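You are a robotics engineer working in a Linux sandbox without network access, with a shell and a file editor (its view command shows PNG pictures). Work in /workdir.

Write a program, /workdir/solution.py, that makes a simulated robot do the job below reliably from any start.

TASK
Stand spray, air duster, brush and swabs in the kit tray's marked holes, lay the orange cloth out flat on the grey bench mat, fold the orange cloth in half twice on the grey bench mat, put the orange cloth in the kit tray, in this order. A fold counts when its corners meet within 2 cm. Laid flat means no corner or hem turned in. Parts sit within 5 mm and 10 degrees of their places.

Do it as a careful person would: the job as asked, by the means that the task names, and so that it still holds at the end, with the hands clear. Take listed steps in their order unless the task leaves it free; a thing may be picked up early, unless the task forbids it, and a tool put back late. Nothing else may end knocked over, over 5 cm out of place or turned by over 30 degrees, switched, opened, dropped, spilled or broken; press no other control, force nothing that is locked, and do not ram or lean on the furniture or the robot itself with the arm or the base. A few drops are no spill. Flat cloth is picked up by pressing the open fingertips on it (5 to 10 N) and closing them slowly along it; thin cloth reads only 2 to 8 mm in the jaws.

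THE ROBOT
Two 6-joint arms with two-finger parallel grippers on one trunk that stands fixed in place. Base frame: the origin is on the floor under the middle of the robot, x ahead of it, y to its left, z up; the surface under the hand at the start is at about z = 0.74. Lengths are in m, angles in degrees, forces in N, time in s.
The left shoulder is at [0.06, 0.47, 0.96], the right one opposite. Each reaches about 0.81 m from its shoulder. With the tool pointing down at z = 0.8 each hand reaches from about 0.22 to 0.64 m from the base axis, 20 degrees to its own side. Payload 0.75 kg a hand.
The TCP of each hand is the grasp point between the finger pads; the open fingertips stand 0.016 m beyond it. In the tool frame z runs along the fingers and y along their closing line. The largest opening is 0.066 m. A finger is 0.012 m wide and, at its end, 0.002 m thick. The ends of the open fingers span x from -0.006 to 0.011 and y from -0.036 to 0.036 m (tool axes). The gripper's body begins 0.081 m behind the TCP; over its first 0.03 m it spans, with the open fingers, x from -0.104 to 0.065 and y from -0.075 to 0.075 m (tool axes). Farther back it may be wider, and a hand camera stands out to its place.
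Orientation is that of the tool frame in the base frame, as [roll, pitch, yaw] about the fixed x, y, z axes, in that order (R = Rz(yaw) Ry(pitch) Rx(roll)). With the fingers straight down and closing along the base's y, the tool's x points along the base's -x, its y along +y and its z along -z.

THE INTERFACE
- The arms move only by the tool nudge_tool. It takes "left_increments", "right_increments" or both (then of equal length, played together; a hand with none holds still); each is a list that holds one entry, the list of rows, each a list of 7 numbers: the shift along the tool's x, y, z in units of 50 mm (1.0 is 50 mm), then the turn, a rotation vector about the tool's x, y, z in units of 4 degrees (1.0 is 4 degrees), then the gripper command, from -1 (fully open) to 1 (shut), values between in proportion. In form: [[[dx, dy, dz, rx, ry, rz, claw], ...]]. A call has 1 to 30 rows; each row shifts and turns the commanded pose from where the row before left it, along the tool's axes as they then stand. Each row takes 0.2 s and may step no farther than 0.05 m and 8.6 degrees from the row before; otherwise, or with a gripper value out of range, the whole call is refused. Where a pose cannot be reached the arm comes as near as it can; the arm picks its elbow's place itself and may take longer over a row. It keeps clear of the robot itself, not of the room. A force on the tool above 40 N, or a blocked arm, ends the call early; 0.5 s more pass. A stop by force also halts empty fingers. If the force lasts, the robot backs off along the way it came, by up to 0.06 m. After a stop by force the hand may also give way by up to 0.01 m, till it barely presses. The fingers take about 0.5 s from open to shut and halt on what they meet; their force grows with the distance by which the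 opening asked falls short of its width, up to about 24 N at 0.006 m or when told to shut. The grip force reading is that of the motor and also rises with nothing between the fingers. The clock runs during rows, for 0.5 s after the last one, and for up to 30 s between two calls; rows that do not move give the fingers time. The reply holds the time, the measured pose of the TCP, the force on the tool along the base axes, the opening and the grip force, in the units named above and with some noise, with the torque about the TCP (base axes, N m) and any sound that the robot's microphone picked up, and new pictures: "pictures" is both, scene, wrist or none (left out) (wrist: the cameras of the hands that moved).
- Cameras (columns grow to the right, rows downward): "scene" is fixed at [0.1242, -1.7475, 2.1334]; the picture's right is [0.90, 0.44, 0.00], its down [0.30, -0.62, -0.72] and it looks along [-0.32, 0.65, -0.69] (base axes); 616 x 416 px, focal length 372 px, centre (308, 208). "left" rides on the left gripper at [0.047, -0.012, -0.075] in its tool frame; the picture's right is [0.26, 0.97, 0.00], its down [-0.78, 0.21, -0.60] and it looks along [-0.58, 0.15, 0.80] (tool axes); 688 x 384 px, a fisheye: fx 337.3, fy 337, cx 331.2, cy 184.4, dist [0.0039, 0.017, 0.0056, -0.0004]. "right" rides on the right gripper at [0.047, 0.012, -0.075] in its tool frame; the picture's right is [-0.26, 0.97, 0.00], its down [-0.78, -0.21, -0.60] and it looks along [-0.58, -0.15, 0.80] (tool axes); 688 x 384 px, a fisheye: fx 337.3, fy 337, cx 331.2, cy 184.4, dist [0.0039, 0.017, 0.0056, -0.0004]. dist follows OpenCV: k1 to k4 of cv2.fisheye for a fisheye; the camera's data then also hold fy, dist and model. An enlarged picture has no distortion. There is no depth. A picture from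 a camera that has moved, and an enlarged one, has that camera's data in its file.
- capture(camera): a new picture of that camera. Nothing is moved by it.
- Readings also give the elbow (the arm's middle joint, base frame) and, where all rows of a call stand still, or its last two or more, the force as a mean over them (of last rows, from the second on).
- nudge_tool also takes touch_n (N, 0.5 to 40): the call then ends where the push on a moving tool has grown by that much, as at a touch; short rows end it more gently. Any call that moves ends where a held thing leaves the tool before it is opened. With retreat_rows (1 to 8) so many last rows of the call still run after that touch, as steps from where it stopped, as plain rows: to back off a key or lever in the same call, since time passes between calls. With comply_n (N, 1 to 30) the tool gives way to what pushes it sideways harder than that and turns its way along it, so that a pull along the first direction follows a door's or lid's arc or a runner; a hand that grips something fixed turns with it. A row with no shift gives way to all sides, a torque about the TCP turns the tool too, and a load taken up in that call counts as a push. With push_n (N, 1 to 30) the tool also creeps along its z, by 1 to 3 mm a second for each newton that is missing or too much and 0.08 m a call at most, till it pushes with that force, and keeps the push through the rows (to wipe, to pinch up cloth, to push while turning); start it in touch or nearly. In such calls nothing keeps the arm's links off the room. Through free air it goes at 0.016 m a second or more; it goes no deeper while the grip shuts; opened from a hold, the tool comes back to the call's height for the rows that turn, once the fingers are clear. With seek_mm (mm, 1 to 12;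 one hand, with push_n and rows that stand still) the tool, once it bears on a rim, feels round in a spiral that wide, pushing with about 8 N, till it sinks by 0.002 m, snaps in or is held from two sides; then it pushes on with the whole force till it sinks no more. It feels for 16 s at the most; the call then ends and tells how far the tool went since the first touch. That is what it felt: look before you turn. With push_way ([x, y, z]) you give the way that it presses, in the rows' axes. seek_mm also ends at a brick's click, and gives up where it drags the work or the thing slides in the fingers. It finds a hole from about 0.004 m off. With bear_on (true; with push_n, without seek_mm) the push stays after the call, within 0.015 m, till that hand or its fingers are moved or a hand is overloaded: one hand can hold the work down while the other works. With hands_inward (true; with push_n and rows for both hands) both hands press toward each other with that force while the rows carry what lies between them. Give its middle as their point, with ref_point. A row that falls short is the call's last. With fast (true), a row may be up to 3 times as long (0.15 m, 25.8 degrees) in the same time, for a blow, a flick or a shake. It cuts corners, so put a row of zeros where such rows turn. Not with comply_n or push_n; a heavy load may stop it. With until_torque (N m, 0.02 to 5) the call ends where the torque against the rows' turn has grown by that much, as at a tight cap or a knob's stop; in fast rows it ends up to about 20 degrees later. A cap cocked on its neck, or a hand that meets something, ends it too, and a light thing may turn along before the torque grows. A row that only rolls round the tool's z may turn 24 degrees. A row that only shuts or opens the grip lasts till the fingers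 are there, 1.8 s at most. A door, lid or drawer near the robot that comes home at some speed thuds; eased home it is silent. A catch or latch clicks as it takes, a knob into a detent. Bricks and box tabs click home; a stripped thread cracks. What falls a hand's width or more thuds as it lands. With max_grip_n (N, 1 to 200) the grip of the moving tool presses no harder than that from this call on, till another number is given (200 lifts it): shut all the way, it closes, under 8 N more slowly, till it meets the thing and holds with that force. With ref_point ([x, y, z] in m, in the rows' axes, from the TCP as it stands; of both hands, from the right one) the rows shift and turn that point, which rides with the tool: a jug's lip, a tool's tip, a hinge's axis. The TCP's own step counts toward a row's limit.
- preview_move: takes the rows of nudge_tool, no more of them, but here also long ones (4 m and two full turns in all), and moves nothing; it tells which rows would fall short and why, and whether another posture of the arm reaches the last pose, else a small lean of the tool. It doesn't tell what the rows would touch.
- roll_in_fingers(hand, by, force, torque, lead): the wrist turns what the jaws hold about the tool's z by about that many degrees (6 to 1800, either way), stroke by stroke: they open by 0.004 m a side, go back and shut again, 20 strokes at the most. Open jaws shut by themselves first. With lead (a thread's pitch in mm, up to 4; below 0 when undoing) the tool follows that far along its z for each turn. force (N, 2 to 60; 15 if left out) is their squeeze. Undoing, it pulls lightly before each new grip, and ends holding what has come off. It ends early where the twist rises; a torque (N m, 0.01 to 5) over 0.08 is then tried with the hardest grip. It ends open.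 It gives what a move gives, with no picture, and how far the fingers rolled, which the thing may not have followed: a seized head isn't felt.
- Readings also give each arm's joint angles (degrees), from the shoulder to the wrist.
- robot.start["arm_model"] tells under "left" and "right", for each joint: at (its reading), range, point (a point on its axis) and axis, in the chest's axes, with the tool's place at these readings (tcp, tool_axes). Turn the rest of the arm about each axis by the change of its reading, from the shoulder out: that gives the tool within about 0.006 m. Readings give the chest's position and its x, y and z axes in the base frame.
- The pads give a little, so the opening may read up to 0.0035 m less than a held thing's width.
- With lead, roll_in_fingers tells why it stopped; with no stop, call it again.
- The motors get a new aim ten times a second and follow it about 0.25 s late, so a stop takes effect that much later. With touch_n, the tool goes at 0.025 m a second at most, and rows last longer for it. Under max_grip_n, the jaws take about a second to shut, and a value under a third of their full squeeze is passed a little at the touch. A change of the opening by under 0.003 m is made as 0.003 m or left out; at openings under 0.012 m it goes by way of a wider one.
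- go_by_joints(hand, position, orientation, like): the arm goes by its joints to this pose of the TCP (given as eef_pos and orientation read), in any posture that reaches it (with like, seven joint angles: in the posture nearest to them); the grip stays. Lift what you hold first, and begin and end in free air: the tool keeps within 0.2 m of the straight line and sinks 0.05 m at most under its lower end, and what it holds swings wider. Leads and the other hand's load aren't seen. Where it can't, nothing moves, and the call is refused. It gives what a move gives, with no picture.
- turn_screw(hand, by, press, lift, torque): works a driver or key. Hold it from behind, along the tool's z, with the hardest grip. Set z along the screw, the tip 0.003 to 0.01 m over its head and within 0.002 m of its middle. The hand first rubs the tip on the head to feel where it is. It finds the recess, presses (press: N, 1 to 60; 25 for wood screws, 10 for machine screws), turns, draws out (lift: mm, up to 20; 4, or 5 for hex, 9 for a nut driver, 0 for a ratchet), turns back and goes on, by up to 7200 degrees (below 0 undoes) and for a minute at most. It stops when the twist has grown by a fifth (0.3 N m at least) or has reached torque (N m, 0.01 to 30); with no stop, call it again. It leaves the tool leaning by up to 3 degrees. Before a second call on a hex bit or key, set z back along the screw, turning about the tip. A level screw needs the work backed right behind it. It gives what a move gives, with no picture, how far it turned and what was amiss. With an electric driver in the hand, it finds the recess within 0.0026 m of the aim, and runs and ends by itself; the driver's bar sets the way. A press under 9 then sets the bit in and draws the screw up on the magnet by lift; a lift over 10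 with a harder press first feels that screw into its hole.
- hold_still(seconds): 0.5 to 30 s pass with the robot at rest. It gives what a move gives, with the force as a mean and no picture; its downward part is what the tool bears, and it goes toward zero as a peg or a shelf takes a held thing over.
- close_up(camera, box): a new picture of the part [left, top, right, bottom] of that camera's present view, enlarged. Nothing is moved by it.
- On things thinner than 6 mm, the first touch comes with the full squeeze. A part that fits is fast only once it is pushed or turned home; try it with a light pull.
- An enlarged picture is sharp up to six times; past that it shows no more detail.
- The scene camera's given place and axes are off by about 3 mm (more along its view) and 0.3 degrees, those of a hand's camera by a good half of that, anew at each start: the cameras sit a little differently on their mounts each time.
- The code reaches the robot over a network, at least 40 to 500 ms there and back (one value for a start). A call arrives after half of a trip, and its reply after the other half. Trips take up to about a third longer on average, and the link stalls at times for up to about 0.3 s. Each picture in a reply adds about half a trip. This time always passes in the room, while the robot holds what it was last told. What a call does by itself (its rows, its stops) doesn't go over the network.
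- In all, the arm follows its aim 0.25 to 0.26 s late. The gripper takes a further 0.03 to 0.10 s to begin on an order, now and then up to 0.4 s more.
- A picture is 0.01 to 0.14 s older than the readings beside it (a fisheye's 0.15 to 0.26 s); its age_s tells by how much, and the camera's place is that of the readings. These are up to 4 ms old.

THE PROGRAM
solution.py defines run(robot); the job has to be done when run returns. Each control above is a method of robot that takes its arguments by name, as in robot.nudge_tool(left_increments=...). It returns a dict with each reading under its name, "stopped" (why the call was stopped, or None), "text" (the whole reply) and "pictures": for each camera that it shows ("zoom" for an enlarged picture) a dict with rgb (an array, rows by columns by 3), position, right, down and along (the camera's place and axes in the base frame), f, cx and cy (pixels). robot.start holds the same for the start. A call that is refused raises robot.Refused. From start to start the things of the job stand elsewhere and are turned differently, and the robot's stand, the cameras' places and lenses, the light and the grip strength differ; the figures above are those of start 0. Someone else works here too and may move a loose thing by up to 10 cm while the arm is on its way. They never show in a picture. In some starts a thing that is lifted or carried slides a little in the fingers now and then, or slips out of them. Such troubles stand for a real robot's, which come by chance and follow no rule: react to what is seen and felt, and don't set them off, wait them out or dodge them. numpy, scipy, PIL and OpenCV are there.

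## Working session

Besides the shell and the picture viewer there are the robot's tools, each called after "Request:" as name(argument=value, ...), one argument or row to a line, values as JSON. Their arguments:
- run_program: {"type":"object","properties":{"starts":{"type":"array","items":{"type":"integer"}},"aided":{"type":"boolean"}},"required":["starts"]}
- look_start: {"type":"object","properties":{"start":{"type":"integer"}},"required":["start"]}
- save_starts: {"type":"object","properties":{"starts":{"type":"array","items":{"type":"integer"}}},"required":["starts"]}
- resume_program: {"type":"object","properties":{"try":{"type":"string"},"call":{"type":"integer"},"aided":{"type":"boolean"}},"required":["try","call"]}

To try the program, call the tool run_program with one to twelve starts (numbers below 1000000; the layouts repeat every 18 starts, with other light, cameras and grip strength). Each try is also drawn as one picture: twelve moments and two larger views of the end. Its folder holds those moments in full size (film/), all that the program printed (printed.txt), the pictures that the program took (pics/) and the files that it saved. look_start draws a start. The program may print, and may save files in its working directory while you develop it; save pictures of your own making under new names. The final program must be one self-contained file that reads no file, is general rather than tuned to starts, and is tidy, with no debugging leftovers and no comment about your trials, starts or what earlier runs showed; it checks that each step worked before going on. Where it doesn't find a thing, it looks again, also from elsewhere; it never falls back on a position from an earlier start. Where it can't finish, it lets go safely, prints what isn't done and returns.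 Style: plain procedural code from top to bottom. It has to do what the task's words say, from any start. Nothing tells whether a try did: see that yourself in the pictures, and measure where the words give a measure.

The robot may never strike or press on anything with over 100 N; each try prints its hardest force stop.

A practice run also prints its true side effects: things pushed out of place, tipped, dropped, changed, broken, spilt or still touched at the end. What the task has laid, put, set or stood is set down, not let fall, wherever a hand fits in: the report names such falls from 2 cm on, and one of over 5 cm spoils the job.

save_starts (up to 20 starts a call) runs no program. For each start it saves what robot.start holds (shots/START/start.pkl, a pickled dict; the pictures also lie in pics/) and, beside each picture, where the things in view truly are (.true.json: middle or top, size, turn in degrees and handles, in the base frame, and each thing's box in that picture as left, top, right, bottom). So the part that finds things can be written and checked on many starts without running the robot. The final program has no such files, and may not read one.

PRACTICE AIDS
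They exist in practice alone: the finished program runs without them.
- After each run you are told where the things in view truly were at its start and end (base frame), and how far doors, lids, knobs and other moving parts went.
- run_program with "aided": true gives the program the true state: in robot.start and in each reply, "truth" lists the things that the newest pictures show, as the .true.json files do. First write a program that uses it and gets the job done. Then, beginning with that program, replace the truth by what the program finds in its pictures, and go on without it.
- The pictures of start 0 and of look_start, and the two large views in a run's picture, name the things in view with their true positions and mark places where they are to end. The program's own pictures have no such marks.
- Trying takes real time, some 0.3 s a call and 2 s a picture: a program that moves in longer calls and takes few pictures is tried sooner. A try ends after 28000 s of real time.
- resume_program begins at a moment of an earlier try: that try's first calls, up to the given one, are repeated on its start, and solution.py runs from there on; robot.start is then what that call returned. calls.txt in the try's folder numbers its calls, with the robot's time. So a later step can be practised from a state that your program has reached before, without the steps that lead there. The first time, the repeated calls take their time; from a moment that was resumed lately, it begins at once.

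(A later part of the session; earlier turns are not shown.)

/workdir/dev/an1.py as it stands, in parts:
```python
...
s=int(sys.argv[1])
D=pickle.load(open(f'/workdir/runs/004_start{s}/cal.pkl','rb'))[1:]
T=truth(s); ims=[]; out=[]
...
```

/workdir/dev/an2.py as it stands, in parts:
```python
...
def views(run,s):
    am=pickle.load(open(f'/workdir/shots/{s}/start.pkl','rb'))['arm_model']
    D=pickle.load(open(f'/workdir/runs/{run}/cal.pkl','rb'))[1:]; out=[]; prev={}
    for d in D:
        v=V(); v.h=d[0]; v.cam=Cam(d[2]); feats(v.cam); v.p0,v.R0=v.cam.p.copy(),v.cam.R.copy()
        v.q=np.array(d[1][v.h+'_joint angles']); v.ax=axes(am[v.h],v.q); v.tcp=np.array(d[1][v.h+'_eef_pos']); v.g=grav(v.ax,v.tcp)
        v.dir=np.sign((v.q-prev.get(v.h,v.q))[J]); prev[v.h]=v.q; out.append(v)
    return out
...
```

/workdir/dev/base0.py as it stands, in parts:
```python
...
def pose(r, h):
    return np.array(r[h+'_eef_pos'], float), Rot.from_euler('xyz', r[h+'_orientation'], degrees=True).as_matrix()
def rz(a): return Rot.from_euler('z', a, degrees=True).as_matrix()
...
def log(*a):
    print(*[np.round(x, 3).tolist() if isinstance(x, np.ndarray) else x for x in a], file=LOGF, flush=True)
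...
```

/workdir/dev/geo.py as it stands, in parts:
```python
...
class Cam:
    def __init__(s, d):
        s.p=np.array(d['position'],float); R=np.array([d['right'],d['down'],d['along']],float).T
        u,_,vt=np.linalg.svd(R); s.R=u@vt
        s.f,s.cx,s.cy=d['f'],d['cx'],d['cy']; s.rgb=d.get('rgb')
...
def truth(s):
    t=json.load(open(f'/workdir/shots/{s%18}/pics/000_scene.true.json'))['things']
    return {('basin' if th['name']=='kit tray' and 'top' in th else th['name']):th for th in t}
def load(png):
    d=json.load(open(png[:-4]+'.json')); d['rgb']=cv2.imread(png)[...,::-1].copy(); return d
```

View /workdir/dev/m.png

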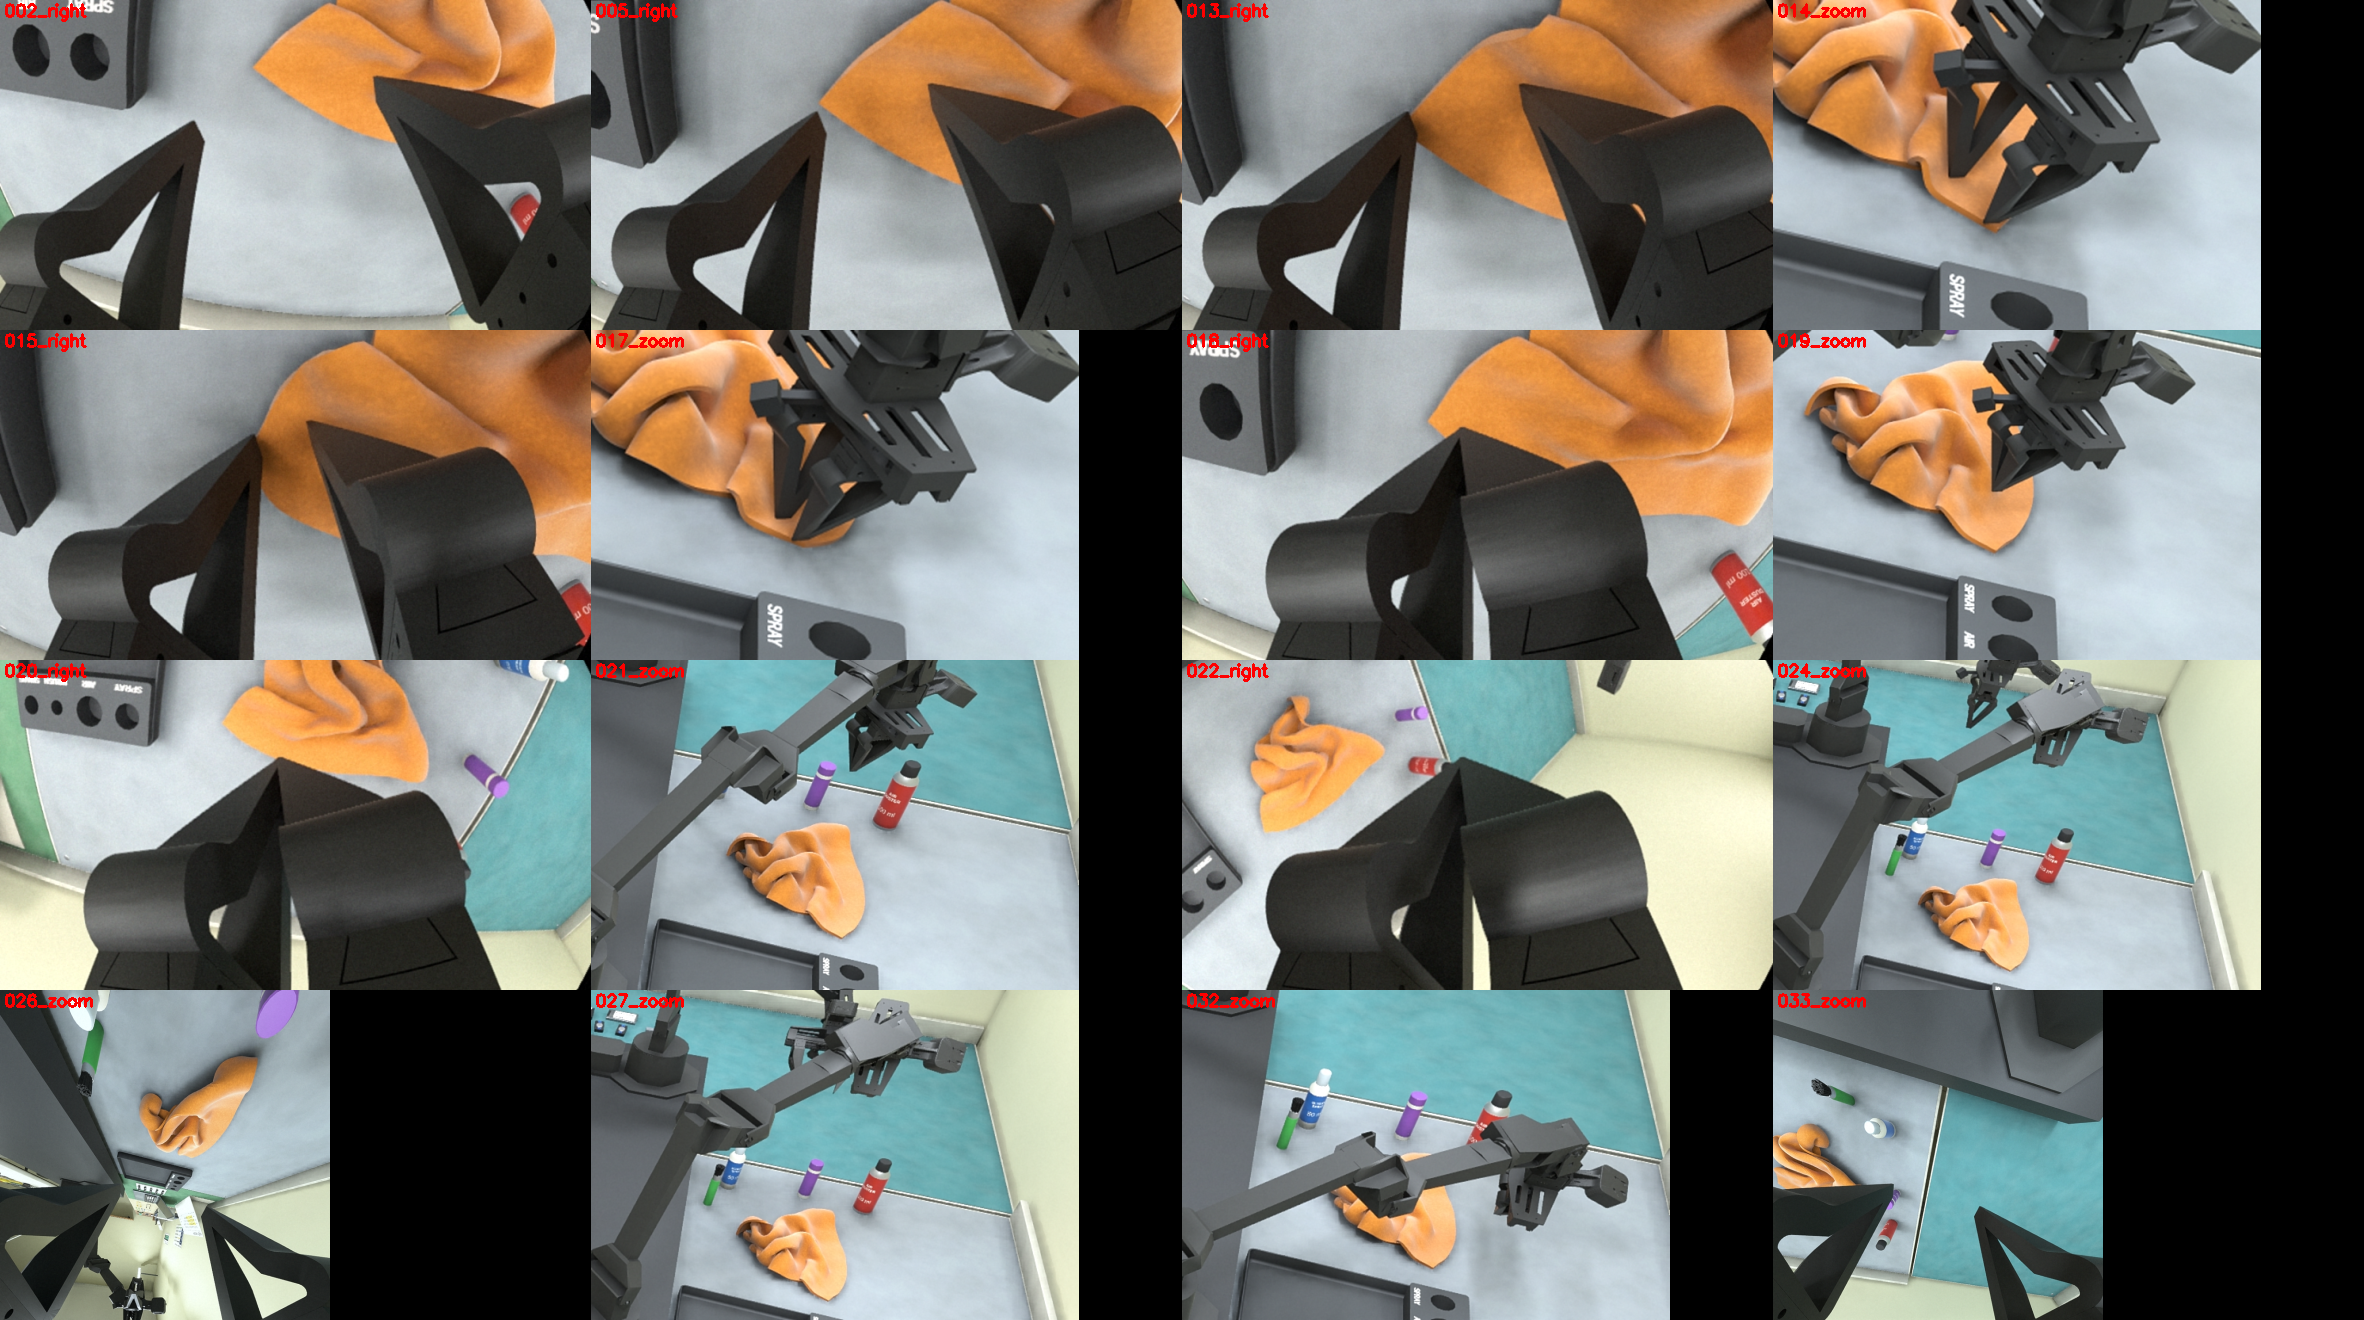

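```bash
cd /workdir/dev; cat > an7.py <<'E'
from an2 import *
L1,L2,L3=.3059,.300,.1997
def ik(h,p,R):
    s=1 if h=='left' else -1
    S=np.array([.06,.47*s,.96]); W=p-L3*R[:,2]; d=W-S; r=np.hypot(d[0],d[1]); D=np.linalg.norm(d)
    az=np.arctan2(d[1],d[0]); u=np.array([np.cos(az),np.sin(az),0]); n=np.array([-u[1],u[0],0])
    el=np.arctan2(d[2],r)+np.arccos(np.clip((L1**2+D*D-L2**2)/(2*L1*D),-1,1))
    E=S+L1*(u*np.cos(el)+[0,0,np.sin(el)]); f=(W-E)/np.linalg.norm(W-E); fe=np.arctan2(f[2],f@u)
    m=np.cross(f,R[:,2]); q6=np.arctan2(np.linalg.norm(m),f@R[:,2]); m/=np.linalg.norm(m)
    q5=np.arctan2(np.cross(n,m)@f,n@m); q7=np.arctan2(np.cross(m,R[:,1])@R[:,2],m@R[:,1])
    return np.degrees([az,-el,el-fe,q5,q6,q7])
for s in (0,6,15):
    D=pickle.load(open(f'/workdir/runs/004_start{s}/cal.pkl','rb'))[1:]
    for h in ('right','left'):
        rows=[]; prev=None
        for d in D:
            if d[0]!=h: continue
            p=np.array(d[1][h+'_eef_pos']); R=Rot.from_euler('xyz',d[1][h+'_orientation'],degrees=True).as_matrix()
            qm=ik(h,p,R); qc=ik(h,*d[3])
            if prev is not None:
                rv=Rot.from_matrix(d[3][1].T@prev[1]).as_rotvec()
                qb=ik(h,d[3][0]+(prev[0]-d[3][0])*.15,d[3][1]@Rot.from_rotvec(rv*.15).as_matrix())
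                rows.append(np.r_[qm-qc,qc-qb,qm-np.array(d[1][h+'_joint angles'])[J]*np.array([-1,1,1,-1,1,-1] if h=='left' else [1,1,1,1,1,1])])
            prev=d[3]
        A=np.array(rows); o=''
        for j in range(6):
            e,v=A[:,j],A[:,6+j]; k=abs(v)>.6
            o+=' | +%.2f(%.2f) -%.2f(%.2f)'%(e[k&(v>0)].mean(),e[k&(v>0)].std(),e[k&(v<0)].mean(),e[k&(v<0)].std())
        print(s,h[0],o.replace('+-','up -').replace('--','dn -'))
        if s==0: print('   const',A[:,12:].mean(0).round(2),A[:,12:].std(0).round(2))
        if s==6 and h=='left': print(A[:,:12].round(2))
E
python3 an7.py
```

```text
0 r  | up -0.03(0.26) dn -0.01(0.11) | up -0.21(0.36) -0.79(0.28) | up -0.25(0.34) -0.44(0.46) | up -0.10(0.31) -0.38(0.35) | up -0.21(0.42) -0.41(0.25) | up -0.20(0.27) -0.01(0.32)
   const [  0.02 -78.78 -11.2   -0.03  -0.05   0.07] [0.04 0.05 0.06 0.05 0.05 0.05]
0 l  | up -0.04(0.18) dn -0.08(0.17) | up -0.09(0.39) -0.56(0.30) | up -0.42(0.48) -0.24(0.63) | +0.07(0.26) -0.15(0.28) | up -0.17(0.29) -0.20(0.43) | up -0.31(0.22) -0.22(0.31)
   const [  0.01 -78.77 -11.21   0.03  -0.04  -0.05] [0.03 0.04 0.05 0.05 0.06 0.05]
6 r  | up -0.05(0.12) dn -0.22(0.13) | up -0.35(0.23) -0.85(0.34) | up -0.41(0.32) -0.57(0.23) | +0.10(0.39) -0.59(0.26) | up -0.17(0.26) -0.29(0.14) | up -0.40(0.21) dn -0.15(0.29)
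6 l  | up -0.08(0.13) dn -0.08(0.08) | up -0.20(0.32) -0.72(0.32) | up -0.37(0.24) -0.44(0.37) | +0.28(0.30) -0.39(0.27) | up -0.09(0.23) -0.21(0.26) | up -0.48(0.32) -0.07(0.20)
[[  0.04   0.64  -0.23   0.1    0.12   0.14   2.57  -1.93   4.89  -2.59  -3.97  -6.05]
 [ -0.13  -0.4    0.55   0.56   0.32  -0.24  -1.26   1.99  -2.89  -1.4   -0.54   3.77]
 [ -0.14  -0.42   0.83   0.29  -0.31  -0.02  -0.98   3.41  -5.59   1.84   5.8   -0.58]
 [ -0.19   1.07  -0.48   0.45   0.75  -0.3    0.65  -2.21   4.17  -0.1   -5.69   0.65]
 [ -0.14  -0.46   0.68   0.32  -0.18  -0.08   2.22   1.89  -3.14  -0.49   3.29  -3.06]
 [ -0.15  -0.24   0.23   0.62   0.23  -0.36  -1.38   1.37  -2.81  -1.88   0.86  11.54]
 [  0.1    0.21   0.19   0.18  -0.25   0.17   5.06   0.76  -1.06  -2.44   4.02  -1.91]
 [ -0.08  -0.34   0.62   0.48   0.33  -0.17  -4.75   2.34  -1.15   2.88  -3.27  -5.21]
 [ -0.06   0.37  -0.32  -0.03   0.11   0.06   3.81  -3.66   4.19   2.81  -0.32  -0.64]
 [ -0.14  -0.37   0.25   0.02  -0.14  -0.5    1.07   5.58  -7.76   0.09   5.79   9.6 ]
 [ -0.13   1.12  -0.72   0.16   0.04   0.46   0.15  -1.45   1.36  -1.06   1.94  -7.9 ]
 [ -0.07   0.49   1.22   0.06  -0.11   0.3   -3.67   0.04  -1.89   1.07  -3.84  -7.35]
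 [ -0.12  -0.3    0.37   0.29   0.27  -0.52   2.09   1.69  -0.08   1.11  -5.43  15.2 ]
 [ -0.14  -0.04   0.3    0.64   0.26  -0.01  -4.83   1.74  -2.04   0.69   1.06 -15.13]
 [ -0.14  -0.05   0.31   0.45  -0.17  -0.41   1.09   1.18  -3.27  -0.85   5.04   5.46]
 [ -0.03   1.36  -0.76   0.59   0.3   -0.45   3.96  -0.49   2.11  -2.73  -1.67   2.35]
 [  0.21   0.63   0.12  -0.19  -0.09  -0.04  -0.58   0.2   -1.15   5.29   5.96  -4.99]
 [ -0.39   0.39  -0.14   0.88  -0.08  -1.38   1.04  -0.9    4.44  -5.62  -7.14   8.91]
 [  0.09  -0.72   0.82  -0.12  -0.52  -0.12   1.81   4.74  -6.64  -1.34   6.59   2.42]
 [ -0.09  -0.32   0.36  -0.01   0.04  -0.33   0.96   2.22  -5.78   0.02   0.02  -0.46]
 [ -0.07   0.64  -0.15   0.72  -0.05  -0.31  -8.74   0.29   0.92   7.66  -0.11  -8.73]
 [ -0.15  -0.33   0.46   0.42  -0.19  -0.32   1.34   4.01  -4.38  -0.7    5.72   1.2 ]
 [ -0.01   0.19  -0.5    0.62   0.21   0.05  -0.14   3.8   -4.54  -0.9    2.65  -0.9 ]
 [  0.14   0.58   0.53   0.2   -0.08  -0.72   6.71   0.65  -3.52  -6.86  -0.46   9.14]
 [  0.11   0.63  -0.2    0.23   0.11   0.23  -1.61  -0.26   3.79  -0.57  -1.92  -8.51]]
15 r  | +0.05(0.14) dn -0.02(0.14) | up -0.55(0.29) -0.70(0.30) | up -0.15(0.29) -0.59(0.34) | up -0.02(0.39) -0.37(0.27) | up -0.22(0.29) -0.09(0.23) | up -0.19(0.19) dn -0.01(0.18)
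15 l  | up -0.09(0.19) dn -0.04(0.09) | up -0.09(0.32) -0.83(0.21) | up -0.35(0.21) -0.48(0.33) | +0.34(0.21) -0.37(0.26) | up -0.12(0.24) -0.40(0.25) | up -0.47(0.26) dn -0.06(0.29)
```

```bash
mkdir -p /workdir/dev/src; cd /workdir/dev/src; cat > p10_base.py <<'E'
"""Stands four cleaning things in the kit tray, spreads the cloth, folds it twice and stows it.

The arms' readings are first calibrated against the mat's edges and the tray's holes; all
places below are in that corrected base frame.
"""
from itertools import combinations, product
from types import SimpleNamespace as Bag

import cv2
import numpy as np
from scipy.ndimage import gaussian_filter1d
from scipy.optimize import least_squares
from scipy.spatial.transform import Rotation

# ---------------------------------------------------------------- dimensions (m)

HANDS = ("left", "right")
SIDE = {"left": 1, "right": -1}
OTHER = {"left": "right", "right": "left"}
SHOULDER = {hand: np.array([0.06, 0.47 * SIDE[hand], 0.96]) for hand in HANDS}
UPPER_ARM, FOREARM, HAND_LENGTH = 0.3059, 0.300, 0.1997
JOINT_RANGE = np.array([(-175, 175), (-182, -8.8), (-9, 166), (-175, 175), (-105, 126), (-175, 175)])
TIP = 0.016
OPEN = 0.066
UP = np.array([0.0, 0.0, 1.0])
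DOWN = np.diag([-1.0, 1.0, -1.0])

TABLE = 0.74
MAT_HALF = (0.3411, 0.3718)
TRAY_HALF = (0.155, 0.111)
RACK_TOP = TABLE + 0.0344
RACK_X = (0.072, 0.1517)
RACK_HALF_WIDTH = 0.1075
TRAY_FLOOR = TABLE + 0.004
HOLE_X = 0.1163
HOLES = {"spray": (0.0787, 0.0161), "air duster": (0.0228, 0.0196),
         "brush": (-0.0314, 0.0095), "swabs": (-0.0795, 0.0130)}

# Spread of an arm's reading errors: six joint zeros, the shift and lean of its foot, and the
# shift and turn of its camera on the mount.
ERROR_SPREAD = np.r_[np.radians([0.8, 0.8, 0.8, 3, 3, 3]), [0.012] * 3, [0.006] * 2,
                     [0.0018] * 3, [0.003] * 3]
JOINT_PLAY = np.radians(0.07)

world = Bag()


class Failed(Exception):
    """A step of the job can't be done."""


# ---------------------------------------------------------------- geometry

def unit(vector):
    vector = np.asarray(vector, float)
    return vector / np.maximum(np.linalg.norm(vector, axis=-1, keepdims=True), 1e-12)


def norm(vector):
    return np.linalg.norm(vector, axis=-1)


def turn(rotation_vector):
    return cv2.Rodrigues(np.array(rotation_vector, float))[0]


def turn_between(first, second):
    """Rotation vector, in base axes, that takes one orientation to the other."""
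    return Rotation.from_matrix(second @ first.T).as_rotvec()


def heading(degrees):
    return np.array([np.cos(np.radians(degrees)), np.sin(np.radians(degrees)), 0.0])


def bearing(vector):
    return np.degrees(np.arctan2(vector[1], vector[0]))


def at_height(point, z):
    return np.array([point[0], point[1], z])


def tool(yaw=0.0, pitch=0.0, roll=0.0):
    """Fingers down, the camera looking toward yaw; pitch swings the tips that way, roll to its left."""
    return Rotation.from_euler("xyz", [roll, -pitch, yaw], degrees=True).as_matrix() @ DOWN


def to_base(frame, points):
    """Points given in a frame (x, y, turn about the vertical), in base coordinates."""
    return np.asarray(points, float) @ turn(UP * frame[2]).T + [frame[0], frame[1], 0]


def to_frame(frame, points):
    return (np.asarray(points, float) - [frame[0], frame[1], 0]) @ turn(UP * frame[2])


# ---------------------------------------------------------------- the arms' kinematics

def posture(hand, position, axes):
    """Joint angles, joint axes and points on them that bring the tool to a pose, elbow up."""
    shoulder = SHOULDER[hand]
    wrist = position - HAND_LENGTH * axes[:, 2]
    span = wrist - shoulder
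    reach = norm(span)
    out = unit(at_height(span, 0))
    across = np.array([-out[1], out[0], 0])
    bend = (UPPER_ARM ** 2 + reach ** 2 - FOREARM ** 2) / (2 * UPPER_ARM * reach)
    rise = np.arctan2(span[2], span @ out) + np.arccos(np.clip(bend, -1, 1))
    elbow = shoulder + UPPER_ARM * (np.cos(rise) * out + np.sin(rise) * UP)
    forearm = unit(wrist - elbow)
    hinge = unit(np.cross(forearm, axes[:, 2]))
    angles = np.degrees([
        np.arctan2(out[1], out[0]), -rise, rise - np.arctan2(forearm[2], forearm @ out),
        np.arctan2(np.cross(across, hinge) @ forearm, across @ hinge),
        np.arccos(np.clip(forearm @ axes[:, 2], -1, 1)),
        np.arctan2(np.cross(hinge, axes[:, 1]) @ axes[:, 2], hinge @ axes[:, 1])])
    return Bag(angles=angles, reach=reach, elbow=elbow, wrist=wrist,
               axes=np.array([UP, across, across, forearm, hinge, axes[:, 2]]),
               points=np.array([shoulder, shoulder, elbow, wrist, wrist, wrist]))


def correction(hand, arm, play=0.0):
    """Rotation and shift that take what is read in a posture to where it truly is."""
    error = world.error[hand]
    rotation = turn([error[9], error[10], 0])
    shift = SHOULDER[hand] - rotation @ SHOULDER[hand] + error[6:9]
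    for axis, point, angle in zip(arm.axes, arm.points, error[:6] + play):
        step = turn(axis * angle)
        shift = shift + rotation @ (point - step @ point)
        rotation = rotation @ step
    return rotation, shift


def true_pose(hand, position, axes):
    rotation, shift = correction(hand, posture(hand, position, axes))
    return rotation @ position + shift, rotation @ axes


def motor_pose(hand, position, axes):
    """The pose to ask for so that the tool truly gets to this one."""
    asked = position, axes
    for _ in range(3):
        rotation, shift = correction(hand, posture(hand, *asked))
        asked = rotation.T @ (position - shift), rotation.T @ axes
    return asked


def ease(hand, position, axes):
    """How far a pose is from the arm's limits, in degrees of joint travel; below 0 it is out of reach."""
    arm = posture(hand, np.asarray(position, float), axes)
    if arm.reach > UPPER_ARM + FOREARM:
        return -20 - 1000 * (arm.reach - UPPER_ARM - FOREARM)
    room = np.minimum(arm.angles - JOINT_RANGE[:, 0], JOINT_RANGE[:, 1] - arm.angles)
    return min(room[1], (room[[0, 3, 4, 5]] - 6).min(), (arm.angles[2] - 20) / 2, arm.angles[4] - 15)


E
cat > p20_move.py <<'E'
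# ---------------------------------------------------------------- moving

def reading(hand):
    axes = Rotation.from_euler("xyz", world.reply[hand + "_orientation"], degrees=True).as_matrix()
    return np.array(world.reply[hand + "_eef_pos"], float), axes


def pose(hand):
    return true_pose(hand, *reading(hand))


def opening(hand):
    return world.reply[hand + "_width"]


def force(hand):
    return np.array(world.reply.get(hand + "_mean force", world.reply[hand + "_wrist_force"]), float)


def claw(width):
    return float(np.clip(1 - 2 * width / OPEN, -1, 1))


def send(rows, **options):
    """Plays rows of (position, axes, opening) in motor terms. Returns why it stopped, or None."""
    for first in range(0, len(next(iter(rows.values()))), 30):
        increments = {}
        for hand, poses in rows.items():
            steps = []
            for position, axes, width in poses[first:first + 30]:
                last_position, last_axes = world.command[hand]
                shift = last_axes.T @ (position - last_position) / 0.05
                twist = Rotation.from_matrix(last_axes.T @ axes).as_rotvec(degrees=True) / 4
                steps.append([*map(float, shift), *map(float, twist), claw(width)])
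                world.command[hand], world.jaws[hand] = (position, axes), width
            increments[hand + "_increments"] = [steps]
        world.reply = world.robot.nudge_tool(**increments, **options)
        if world.reply["stopped"]:
            for hand in rows:
                world.command[hand] = reading(hand)
            return world.reply["stopped"]
    return None


def move(paths, step=0.035, rest=0, **options):
    """Takes one hand or both through lists of true poses, leg by leg together, in straight lines."""
    rows = {hand: [] for hand in paths}
    last = dict(world.command)
    for leg in range(max(len(path) for path in paths.values())):
        goals = {hand: path[min(leg, len(path) - 1)] for hand, path in paths.items()}
        goals = {hand: motor_pose(hand, np.asarray(goal[0], float), goal[1]) for hand, goal in goals.items()}
        twists = {hand: turn_between(last[hand][1], goals[hand][1]) for hand in paths}
        count = int(np.ceil(max(max(norm(goals[hand][0] - last[hand][0]) / step,
                                    np.degrees(norm(twists[hand])) / min(8.0, 3 + 150 * step), 0.01)
                                for hand in paths)))
        for hand in paths:
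            position, axes = last[hand]
            for share in np.arange(1, count + 1) / count:
                rows[hand].append((position + share * (goals[hand][0] - position),
                                   turn(share * twists[hand]) @ axes, world.jaws[hand]))
        last.update(goals)
    return send({hand: poses + poses[-1:] * rest for hand, poses in rows.items()}, **options)


def settle(goals, within=0.001, tries=4):
    """Takes up the joints' friction until the hands are at their goals."""
    for _ in range(tries):
        rows = {}
        for hand, (position, axes) in goals.items():
            wanted, now = motor_pose(hand, np.asarray(position, float), axes), reading(hand)
            shift, twist = wanted[0] - now[0], turn_between(now[1], wanted[1])
            if norm(shift) > within or norm(twist) > 10 * within:
                shift *= min(1, 0.02 / norm(shift))
                twist *= min(1, 0.05 / max(norm(twist), 1e-9))
                position, axes = world.command[hand]
                rows[hand] = [(position + shift, turn(twist) @ axes, world.jaws[hand])]
        if not rows or send(rows):
            return


def set_jaws(widths, rows=1, rest=0, **options):
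    """Opens or shuts the jaws of one hand or both over some rows."""
    return send({hand: [(*world.command[hand], value) for value in
                        [*np.linspace(world.jaws[hand], width, rows + 1)[1:], *[width] * rest]]
                 for hand, width in widths.items()}, **options)


E
cat > p30_look.py <<'E'
# ---------------------------------------------------------------- pictures

# Outline of the open fingers in the right hand's camera, as tangents of the viewing angle.
FINGER_OUTLINES = ([(-3, 1.14), (-0.322, -0.143), (-0.283, -0.07), (-0.8, 3), (-3, 3)],
                   [(3, -0.22), (0.343, -0.315), (0.343, -0.242), (2.0, 3), (3, 3)])
WIDE = (50, 0, 620, 100)


def look(hand, box=WIDE):
    """An enlarged picture from a hand's camera, with the camera's true place."""
    picture = world.robot.close_up(camera=hand, box=[float(edge) for edge in box])["pictures"]["zoom"]
    return make_view(hand, picture, reading(hand))


def make_view(hand, picture, tool_reading):
    left, _, right = np.linalg.svd(np.column_stack([picture["right"], picture["down"], picture["along"]]))
    view = Bag(hand=hand, f=picture["f"], centre=np.array([picture["cx"], picture["cy"]]) - 0.5,
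               read=(np.array(picture["position"], float), left @ right), tool=tool_reading,
               arm=posture(hand, *tool_reading), play=np.zeros(6), marks=[])
    view.rgb = cv2.GaussianBlur(np.asarray(picture["rgb"], np.float32), (0, 0), 0.7)
    logs = np.log(view.rgb + 12)
    view.grey, view.light = view.rgb.mean(2), logs.mean(2)
    view.blueness = logs[..., 2] - logs[..., 0]
    view.greenness = logs[..., 1] - (logs[..., 0] + logs[..., 2]) / 2
    fingers = np.zeros(view.grey.shape, np.uint8)
    for outline in FINGER_OUTLINES:
        corners = np.array(outline) * [-SIDE[hand], 1] * view.f + view.centre
        cv2.fillPoly(fingers, [np.round(corners).astype(np.int32)], 1)
    view.clear = (cv2.distanceTransform(1 - fingers, cv2.DIST_L2, 3) > 0.045 * view.f).astype(np.float32)
    place_view(view)
    return view


def place_view(view):
    rotation, shift = correction(view.hand, view.arm, view.play)
    error, (position, axes) = world.error[view.hand], view.read
    view.position = rotation @ (position + axes @ error[11:14]) + shift
    view.axes = rotation @ axes @ turn(error[14:17])


def project(view, points):
    """Pixels of points; those behind the camera land far outside the picture."""
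    seen = (np.asarray(points, float) - view.position) @ view.axes
    return np.clip(view.f * seen[..., :2] / np.maximum(seen[..., 2:], 1e-4) + view.centre, -3e4, 3e4)


def camera_rays(view, pixels):
    pixels = np.asarray(pixels, float)
    return np.concatenate([(pixels - view.centre) / view.f, np.ones(pixels.shape[:-1] + (1,))], -1)


def on_level(view, pixels, z):
    """Where the pixels' rays meet the height z."""
    rays = camera_rays(view, pixels) @ view.axes.T
    return view.position + rays * ((z - view.position[2]) / np.minimum(rays[..., 2], -1e-3))[..., None]


def sample(layer, pixels):
    """A picture layer's values at pixels, 0 outside it."""
    flat = np.asarray(pixels, np.float32).reshape(-1, 2)
    padded = np.pad(flat, ((0, -len(flat) % 1000), (0, 0))).reshape(-1, 1000, 2)
    values = cv2.remap(layer, padded, None, cv2.INTER_LINEAR)
    return values.reshape(-1, *layer.shape[2:])[:len(flat)].reshape(pixels.shape[:-1] + layer.shape[2:])


def level_grid(low, high, z, cell):
    """Points of a level grid; its rows run with x and its columns with y."""
    x, y = np.meshgrid(np.arange(low[0], high[0], cell), np.arange(low[1], high[1], cell), indexing="ij")
    return np.stack([x, y, np.full(x.shape, z)], -1)


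def mat_colour(view):
    """Brightness, blueness and greenness of the mat: the commonest light, dull colour on the bench."""
    frame, half = (world.mat, 0.3) if world.mat is not None else ((0.5, -0.03, 0), 0.22)
    pixels = project(view, to_base(frame, level_grid((-half, -half), (half, half), TABLE, 0.005)))
    values = np.stack([sample(layer, pixels) for layer in (view.grey, view.blueness, view.greenness)], -1)
    usable = (sample(view.clear, pixels) > 0.99) & (abs(values[..., 1]) < 0.45) & (abs(values[..., 2]) < 0.15)
    if usable.sum() < 30:
        return np.array([np.percentile(view.grey, 75), 0.1, 0.0])
    values = values[usable]
    return np.median(values[values[:, 0] > 0.7 * np.percentile(values[:, 0], 85)], 0)


def profiles(view, points, normals, reach, width):
    """Pixels on short lines across an edge at its points, and the pixels per metre across it."""
    pixels = project(view, points)
    along = unit(project(view, points + 1e-3 * np.cross(UP, normals)) - pixels)
    across = along[:, ::-1] * [-1, 1]
    scale = ((project(view, points + 1e-3 * normals) - pixels) * across).sum(1) * 1e3
    across *= np.sign(scale)[:, None]
    offsets, sideways = np.arange(-reach - 5, reach + 5.1, 0.5), np.arange(-width, width + 0.1)
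    grid = (pixels[:, None, None] + offsets[:, None, None] * across[:, None, None]
            + sideways[:, None] * along[:, None, None])
    return grid, abs(scale)


def peaks(response, grid, least):
    """Which profiles have a clear peak, and its pixel on each."""
    rows = np.arange(len(response))
    index = response[:, 10:-10].argmax(1) + 10
    before, top, after = (response[rows, index + step] for step in (-1, 0, 1))
    good = (top > least) & (before > 0) & (after > 0) & (top >= before) & (top >= after)
    share = np.clip(0.5 * (before - after) / (before - 2 * top + after - 1e-9), -0.5, 0.5)
    middle = grid[:, :, grid.shape[2] // 2]
    return good, middle[rows, index] + share[:, None] * (middle[rows, index + 1] - middle[rows, index])


def slope(values, sigma=1.4):
    """Change per pixel along profiles sampled every half pixel."""
    return 2 * gaussian_filter1d(values, sigma, axis=1, order=1)


# ---------------------------------------------------------------- the mat, the tray and calibration

MAT_SIDES = [(np.array(normal, float), half) for normal, half in
             (((1, 0, 0), MAT_HALF[0]), ((-1, 0, 0), MAT_HALF[0]),
              ((0, 1, 0), MAT_HALF[1]), ((0, -1, 0), MAT_HALF[1]))]


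def add_marks(view, thing, pixels, points, normals, scale):
    """Notes pixels that lie on edges of the mat or the tray; points and normals are in its frame."""
    if len(pixels):
        normals = np.broadcast_to(normals, (len(pixels), 3))
        points = np.broadcast_to(points, (len(pixels), 3))
        view.marks.append(Bag(thing=thing, rays=camera_rays(view, pixels), normals=normals,
                              offsets=(points * normals).sum(1), z=points[0, 2], scale=scale))


def search_mat_edges(view):
    """Marks the longest straight border of the mat's colour on each side, wherever it is."""
    cell = 0.0025
    grid = level_grid((0.0, -0.7), (1.1, 0.65), TABLE, cell)
    pixels = project(view, grid)
    grey, blueness, greenness, clear = (cv2.GaussianBlur(sample(layer, pixels), (0, 0), 0.8) for layer in
                                        (view.grey, view.blueness, view.greenness, view.clear))
    colour = mat_colour(view)
    lit = (clear > 0.99) & (grey > 0.5 * colour[0])
    like = (lit & (abs(blueness - colour[1]) < 0.1) & (abs(greenness - colour[2]) < 0.05)).astype(np.float32)
    view.marks, found = [], []
    for normal, half in MAT_SIDES:
        axis, sign = int(abs(normal[1])), int(normal.sum())
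        inner, outer = np.roll(blueness, 2 * sign, axis), np.roll(blueness, -sign, axis)
        deep = np.roll(cv2.blur(like, (3, 15) if axis == 0 else (15, 3)), 10 * sign, axis) > 0.8
        edge = deep & lit & (inner - outer > 0.05) & (inner - outer < 0.5) & np.roll(clear > 0.99, -3 * sign, axis)
        edge &= np.roll(blueness, -3 * sign, axis) > colour[1] - 0.7
        points = grid[edge]
        best = np.zeros(len(points), bool)
        for lean in np.arange(-0.25, 0.25, 0.01) if len(points) else ():
            bins = np.floor((points[:, axis] + lean * points[:, 1 - axis] + 2) / cell).astype(int)
            near = abs(bins - np.convolve(np.bincount(bins), np.ones(3), "same").argmax()) <= 1
            best = near if near.sum() > best.sum() else best
        if len(np.unique(points[best, 1 - axis])) * cell > 0.1:
            chosen = np.flatnonzero(best)[::20]
            add_marks(view, "mat", pixels[edge][chosen], at_height(normal * half, TABLE), normal, 250.0)
            found.append((axis, np.median(points[best, axis]) - sign * half))
    return found


def mark_mat_edges(view, reach):
    """Marks the mat's edges near where they are expected: its border is less blue than the mat."""
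    brightness = mat_colour(view)[0]
    for normal, half in MAT_SIDES:
        local = at_height(normal * half, TABLE) + np.linspace(-0.33, 0.33, 45)[:, None] * np.cross(UP, normal)
        normals = np.tile(turn(UP * world.mat[2]) @ normal, (len(local), 1))
        grid, scale = profiles(view, to_base(world.mat, local), normals, reach, 4)
        grey, blueness = (sample(layer, grid).mean(2) for layer in (view.grey, view.blueness))
        lit = (np.roll(grey, 7, 1) > 0.5 * brightness) & (np.roll(grey, -2, 1) > 0.5 * brightness)
        good, pixels = peaks(-slope(blueness) * lit, grid, 0.018)
        good &= sample(view.clear, grid).min((1, 2)) > 0.99
        if good.sum() > 4:
            add_marks(view, "mat", pixels[good], local[good], normal, scale[good])


def mark_rack(view, reach):
    """Marks the rims of the tray's empty holes and the long edges of the rack that holds them."""
    angles = np.linspace(0, 2 * np.pi, 24, endpoint=False)
    ring = np.column_stack([np.cos(angles), np.sin(angles), 0 * angles])
    length = np.linspace(-0.095, 0.095, 16)[:, None] * [0, 1, 0]
    forward = np.tile([1.0, 0, 0], (16, 1))
    edges = [([HOLE_X, y, RACK_TOP] + radius * ring, ring, 1, 1)
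             for name, (y, radius) in HOLES.items() if name not in world.filled]
    camera_x = to_frame(world.tray, view.position)[0]
    if camera_x < RACK_X[1] - 0.03:
        edges.append(([RACK_X[1], 0, RACK_TOP] + length, forward, 1, 3))
    if camera_x < RACK_X[0] - 0.02:
        edges.append(([RACK_X[0], 0, RACK_TOP] + length, forward, 1, 3))
    for local, normals, sign, width in edges:
        grid, scale = profiles(view, to_base(world.tray, local), normals @ turn(UP * world.tray[2]).T, reach, width)
        good, pixels = peaks(sign * slope(sample(view.light, grid).mean(2), 1.2), grid, 0.045)
        good &= sample(view.clear, grid).min((1, 2)) > 0.99
        if good.mean() > 0.4:
            add_marks(view, "tray", pixels[good], local[good], normals[good], scale[good])


def mark_errors(view):
    """How many pixels a view's marks are off, and how that changes with each unknown."""
    misses, slopes = [], []
    for mark in view.marks:
        frame = getattr(world, mark.thing)
        rays = mark.rays @ view.axes.T
        points = view.position + rays * ((mark.z - view.position[2]) / rays[:, 2])[:, None]
        normals = mark.normals @ turn(UP * frame[2]).T
        lever = points - [frame[0], frame[1], 0]
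        pull = normals - UP * ((normals * rays).sum(1) / rays[:, 2])[:, None]
        own = np.column_stack(
            [(np.cross(axis, points - point) * pull).sum(1) for axis, point in zip(view.arm.axes, view.arm.points)]
            + [pull, np.cross(points - SHOULDER[view.hand], pull)[:, :2], pull @ view.axes,
               np.cross(points - view.position, pull) @ view.axes])
        rows = np.zeros((len(points), 40))
        first = 17 * HANDS.index(view.hand)
        rows[:, first:first + 17] = own
        first = 34 if mark.thing == "mat" else 37
        rows[:, first:first + 3] = -np.column_stack([normals[:, :2], np.cross(lever, normals)[:, 2]])
        misses.append(((lever * normals).sum(1) - mark.offsets) * mark.scale)
        slopes.append(rows * np.reshape(mark.scale, (-1, 1)))
    return np.concatenate(misses), np.concatenate(slopes)


def adjust(views, tolerance, free=slice(0, 40), rounds=4):
    """Fits the arms' errors and the places of mat and tray to the marks. Returns their covariance."""
    views = [view for view in views if view.marks]
    spread = np.r_[ERROR_SPREAD, ERROR_SPREAD, [1.0] * 6]
    for _ in range(rounds):
        matrix = np.diag(spread ** -2)
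        vector = -np.r_[world.error["left"], world.error["right"], np.zeros(6)] / spread ** 2
        plays = []
        for view in views:
            misses, slopes = mark_errors(view)
            weights = 1 / (1 + (misses / tolerance) ** 2) / max(tolerance, 0.6) ** 2
            joints = slopes[:, 17 * HANDS.index(view.hand):][:, :6]
            inverse = np.linalg.inv(joints.T @ (joints * weights[:, None]) + np.eye(6) / JOINT_PLAY ** 2)
            own = -joints.T @ (weights * misses) - view.play / JOINT_PLAY ** 2
            shared = slopes.T @ (joints * weights[:, None])
            matrix += slopes.T @ (slopes * weights[:, None]) - shared @ inverse @ shared.T
            vector += -slopes.T @ (weights * misses) - shared @ inverse @ own
            plays.append((inverse, own, shared))
        change = np.zeros(40)
        change[free] = np.linalg.solve(matrix[free, free], vector[free])
        world.error = {"left": world.error["left"] + change[:17], "right": world.error["right"] + change[17:34]}
        world.mat = world.mat + change[34:37]
        if world.tray is not None:
            world.tray = world.tray + change[37:]
        for view, (inverse, own, shared) in zip(views, plays):
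            view.play = view.play + inverse @ (own - shared.T @ change)
            place_view(view)
    return np.linalg.inv(matrix[free, free])


def plan_view(views, low, high, z, cell, layer):
    """The mean of a layer over the views, seen from above, and where any view shows it."""
    grid = level_grid(low, high, z, cell)
    total, weight = np.zeros(grid.shape[:2], np.float32), np.zeros(grid.shape[:2], np.float32)
    for view in views:
        pixels = project(view, grid)
        share = (sample(view.clear, pixels) > 0.99) * (unit(view.position - grid)[..., 2] ** 6).astype(np.float32)
        total += share * sample(layer(view), pixels)
        weight += share
    return grid, total / np.maximum(weight, 1e-6), weight > 1e-3


def tray_picture(local):
    """How bright the tray and the mat round it look from above, against the mat."""
    x, y = local[..., 0], local[..., 1]
    picture = np.where((abs(x) < TRAY_HALF[0]) & (abs(y) < TRAY_HALF[1]), 0.45, 1.0)
    for hole_y, radius in HOLES.values():
        picture[np.hypot(x - HOLE_X, y - hole_y) < radius] = 0.2
        picture[(abs(x - 0.081) < 0.004) & (abs(y - hole_y) < 0.016)] = 0.9
    return picture.astype(np.float32)


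def search_tray(views):
    """The tray's frame, by sliding and turning its picture over the bench; None if nothing fits."""
    def shade(view):
        return np.where(view.blueness < -0.5, 1, np.minimum(view.grey / mat_colour(view)[0], 1)).astype(np.float32)

    def best_fit(centre, reach, cell, yaws, middle, half):
        grid, seen, known = plan_view(views, centre - reach, centre + reach, RACK_TOP, cell, shade)
        known = known.astype(np.float32)
        size = np.hypot(*half)
        patch = level_grid((-size, -size), (size, size), 0, cell)
        fits = []
        for yaw in yaws:
            local = to_frame((0, 0, yaw), patch)
            window = ((abs(local[..., 0]) < half[0]) & (abs(local[..., 1]) < half[1])).astype(np.float32)
            picture = tray_picture(local + middle) * window
            count, own, own2, other, other2, both = (cv2.matchTemplate(a, b, cv2.TM_CCORR) for a, b in (
                (known, window), (known, picture), (known, picture ** 2), (seen * known, window),
                (seen ** 2 * known, window), (seen * known, picture)))
            count = np.maximum(count, 1)
            spread = np.maximum(own2 - own ** 2 / count, 1e-2) * np.maximum(other2 - other ** 2 / count, 1e-2)
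            score = (both - own * other / count) / np.sqrt(spread) * np.minimum(count / window.sum() / 0.6, 1)
            place = grid[np.unravel_index(score.argmax(), score.shape)] + size - turn(UP * yaw) @ middle
            fits.append((score.max(), place[0], place[1], yaw))
        return max(fits)

    _, x, y, yaw = best_fit(world.mat[:2], 0.55, 0.005, np.radians(np.arange(-90, 90, 4)),
                            np.zeros(3), np.add(TRAY_HALF, 0.018))
    middle = np.array([0.118, 0, 0])
    score, *frame = max(best_fit(to_base((x, y, way), middle)[:2], 0.16, 0.0015,
                                 way + np.radians(np.arange(-4, 4.1, 1)), middle, (0.05, 0.12))
                        for way in (yaw, yaw + np.pi))
    return np.array(frame) if score > 0.6 else None


def fit_calibration(views):
    """Finds the mat, the tray and the arms' errors from the views. Returns whether they are sure."""
    world.error = {hand: np.zeros(17) for hand in HANDS}
    world.mat = world.tray = None
    edges = []
    for view in views:
        view.play = np.zeros(6)
        place_view(view)
        edges += search_mat_edges(view)
    centres = [[value for axis, value in edges if axis == wanted] for wanted in (0, 1)]
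    if not all(centres):
        return False
    world.mat = np.array([np.median(centres[0]), np.median(centres[1]), 0])
    for tolerance in (10, 5, 2.5, 1.2):
        adjust(views, tolerance)
    for reach, tolerance in ((8, 2), (4, 1), (5, 1), (3, 0.5)):
        if reach == 5:
            world.tray = search_tray([view for view in views if view.hand == "right"])
            if world.tray is None:
                return False
        for view in views:
            place_view(view)
            view.marks = []
            mark_mat_edges(view, reach)
            if world.tray is not None:
                mark_rack(view, reach)
        covariance = adjust(views, tolerance)
    wrists = np.sqrt(np.diag(covariance))[[3, 4, 5, 20, 21, 22]]
    misses = np.concatenate([mark_errors(view)[0] for view in views if view.marks])
    world.debug = (np.degrees(wrists).round(2), np.median(abs(misses)), len(misses))  #DEV
    return wrists.max() < np.radians(0.5) and np.median(abs(misses)) < 0.5


E
cd ..; cat > build.py <<'E'
import sys, glob, os
# build.py out [final] extra_files...
out=sys.argv[1]; final='final' in sys.argv
extra=[a for a in sys.argv[2:] if a!='final']
txt=''.join(open(f).read() for f in sorted(glob.glob('/workdir/dev/src/p*.py')))
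if final:
    txt=''.join(l for l in txt.splitlines(True) if '#DEV' not in l).rstrip()+'\n'
else:
    txt+=open('/workdir/dev/devtools.py').read()
txt+=''.join('\n'+open(f).read() for f in extra)
compile(txt,out,'exec')
open(out,'w').write(txt)
E
touch devtools.py; python3 build.py lib.py; cat > t_cal.py <<'E'
from lib import *
import pickle, time
from geo import truth
np.set_printoptions(suppress=True,linewidth=200)
X,g,poses=pickle.load(open('ba.pkl','rb'))
for n,s in enumerate((6,0,15)):
    D=pickle.load(open(f'/workdir/runs/004_start{s}/cal.pkl','rb'))[1:]
    world.error={h:np.zeros(17) for h in HANDS}; world.filled=set()
    V=[]
    for d in D:
        world.reply=d[1]; V.append(make_view(d[0],d[2],reading(d[0])))
    for k in range(4):
        sub=V[k:26:4]+V[26+k::4]; t=time.time()
        ok=fit_calibration(sub)
        T=truth(s); off=np.r_[world.mat[:2]-np.array(T['grey bench mat']['top'][:2])-[.0019,.0008],0]
        for v in V: v.play=np.zeros(6); place_view(v)
        e=np.array([np.r_[(to_frame(world.mat,v.position)+[*T['grey bench mat']['top'][:2],0]+[.0019,.0008,0]-p[2])*1000,np.degrees(turn_between(turn(UP*world.mat[2])@p[3],v.axes))] for v,p in zip(V,poses[52*n:])])
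        print(s,k,ok,'%.1fs'%(time.time()-t),(off*1000).round(1),np.degrees(world.mat[2]).round(2),None if world.tray is None else (to_frame(world.mat,[*world.tray[:2],0])*1000).round(1),getattr(world,'debug',0),'rms',np.sqrt((e**2).mean(0)).round(2))
E
python3 t_cal.py
```

```text
6 0 True 2.0s [-7.5 -7.3  0. ] -0.66 [-130.6 -242.9    0. ] (array([0.11, 0.17, 0.22, 0.11, 0.18, 0.21]), np.float64(0.12512828110900628), 1871) rms [0.42 0.9  0.57 0.09 0.07 0.06]
6 1 True 1.7s [-7.6 -7.2  0. ] -0.47 [-130.4 -242.7    0. ] (array([0.18, 0.22, 0.29, 0.16, 0.18, 0.23]), np.float64(0.10619893828236635), 1430) rms [1.32 0.66 0.53 0.08 0.15 0.08]
6 2 True 1.5s [-7.1 -7.6  0. ] -0.65 [-130.5 -242.9    0. ] (array([0.14, 0.28, 0.26, 0.17, 0.17, 0.23]), np.float64(0.0982965993019704), 1406) rms [0.8  0.8  0.63 0.07 0.12 0.07]
6 3 True 1.4s [-6.3 -8.5  0. ] -0.58 [-131.1 -243.1    0. ] (array([0.13, 0.25, 0.22, 0.15, 0.17, 0.22]), np.float64(0.10905481904100743), 1222) rms [0.61 0.45 0.77 0.08 0.08 0.06]
0 0 True 1.8s [ 2.1 -8.2  0. ] -0.58 [-129.4 -243.     0. ] (array([0.11, 0.17, 0.24, 0.11, 0.18, 0.21]), np.float64(0.12162866450066788), 1803) rms [2.01 0.89 0.85 0.12 0.16 0.13]
0 1 True 1.6s [ 3.4 -8.   0. ] -0.34 [-130.8 -242.9    0. ] (array([0.22, 0.25, 0.33, 0.16, 0.19, 0.23]), np.float64(0.11473750007134076), 1446) rms [1.25 0.61 0.81 0.13 0.14 0.12]
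0 2 True 1.5s [ 0. -9.  0.] -0.46 [-130.1 -242.4    0. ] (array([0.15, 0.38, 0.29, 0.18, 0.19, 0.25]), np.float64(0.10655621559157927), 1126) rms [2.22 1.19 0.9  0.09 0.11 0.11]
0 3 True 1.4s [-1.7 -8.6  0. ] -0.46 [-126.8 -242.7    0. ] (array([0.16, 0.28, 0.3 , 0.16, 0.18, 0.22]), np.float64(0.1393748366171235), 1047) rms [5.76 1.11 1.2  0.14 0.3  0.16]
15 0 True 1.6s [-4.4  3.8  0. ] 0.37 [-131.  -242.8    0. ] (array([0.11, 0.2 , 0.25, 0.11, 0.19, 0.21]), np.float64(0.1407277397330367), 1677) rms [0.77 0.68 0.64 0.1  0.09 0.16]
15 1 True 1.6s [-2.3  5.1  0. ] 0.46 [-131.2 -243.2    0. ] (array([0.22, 0.3 , 0.3 , 0.16, 0.18, 0.22]), np.float64(0.15773185382698718), 1338) rms [0.67 0.85 0.76 0.07 0.07 0.11]
15 2 True 1.5s [-3.1  4.1  0. ] 0.29 [-131.8 -243.4    0. ] (array([0.15, 0.27, 0.25, 0.17, 0.17, 0.23]), np.float64(0.12506309613900515), 1294) rms [1.11 0.64 0.85 0.1  0.06 0.12]
15 3 True 1.4s [-3.9  4.9  0. ] 0.47 [-131.3 -242.9    0. ] (array([0.14, 0.28, 0.26, 0.15, 0.17, 0.21]), np.float64(0.16900837204047395), 1269) rms [0.81 0.77 0.72 0.08 0.07 0.14]
```

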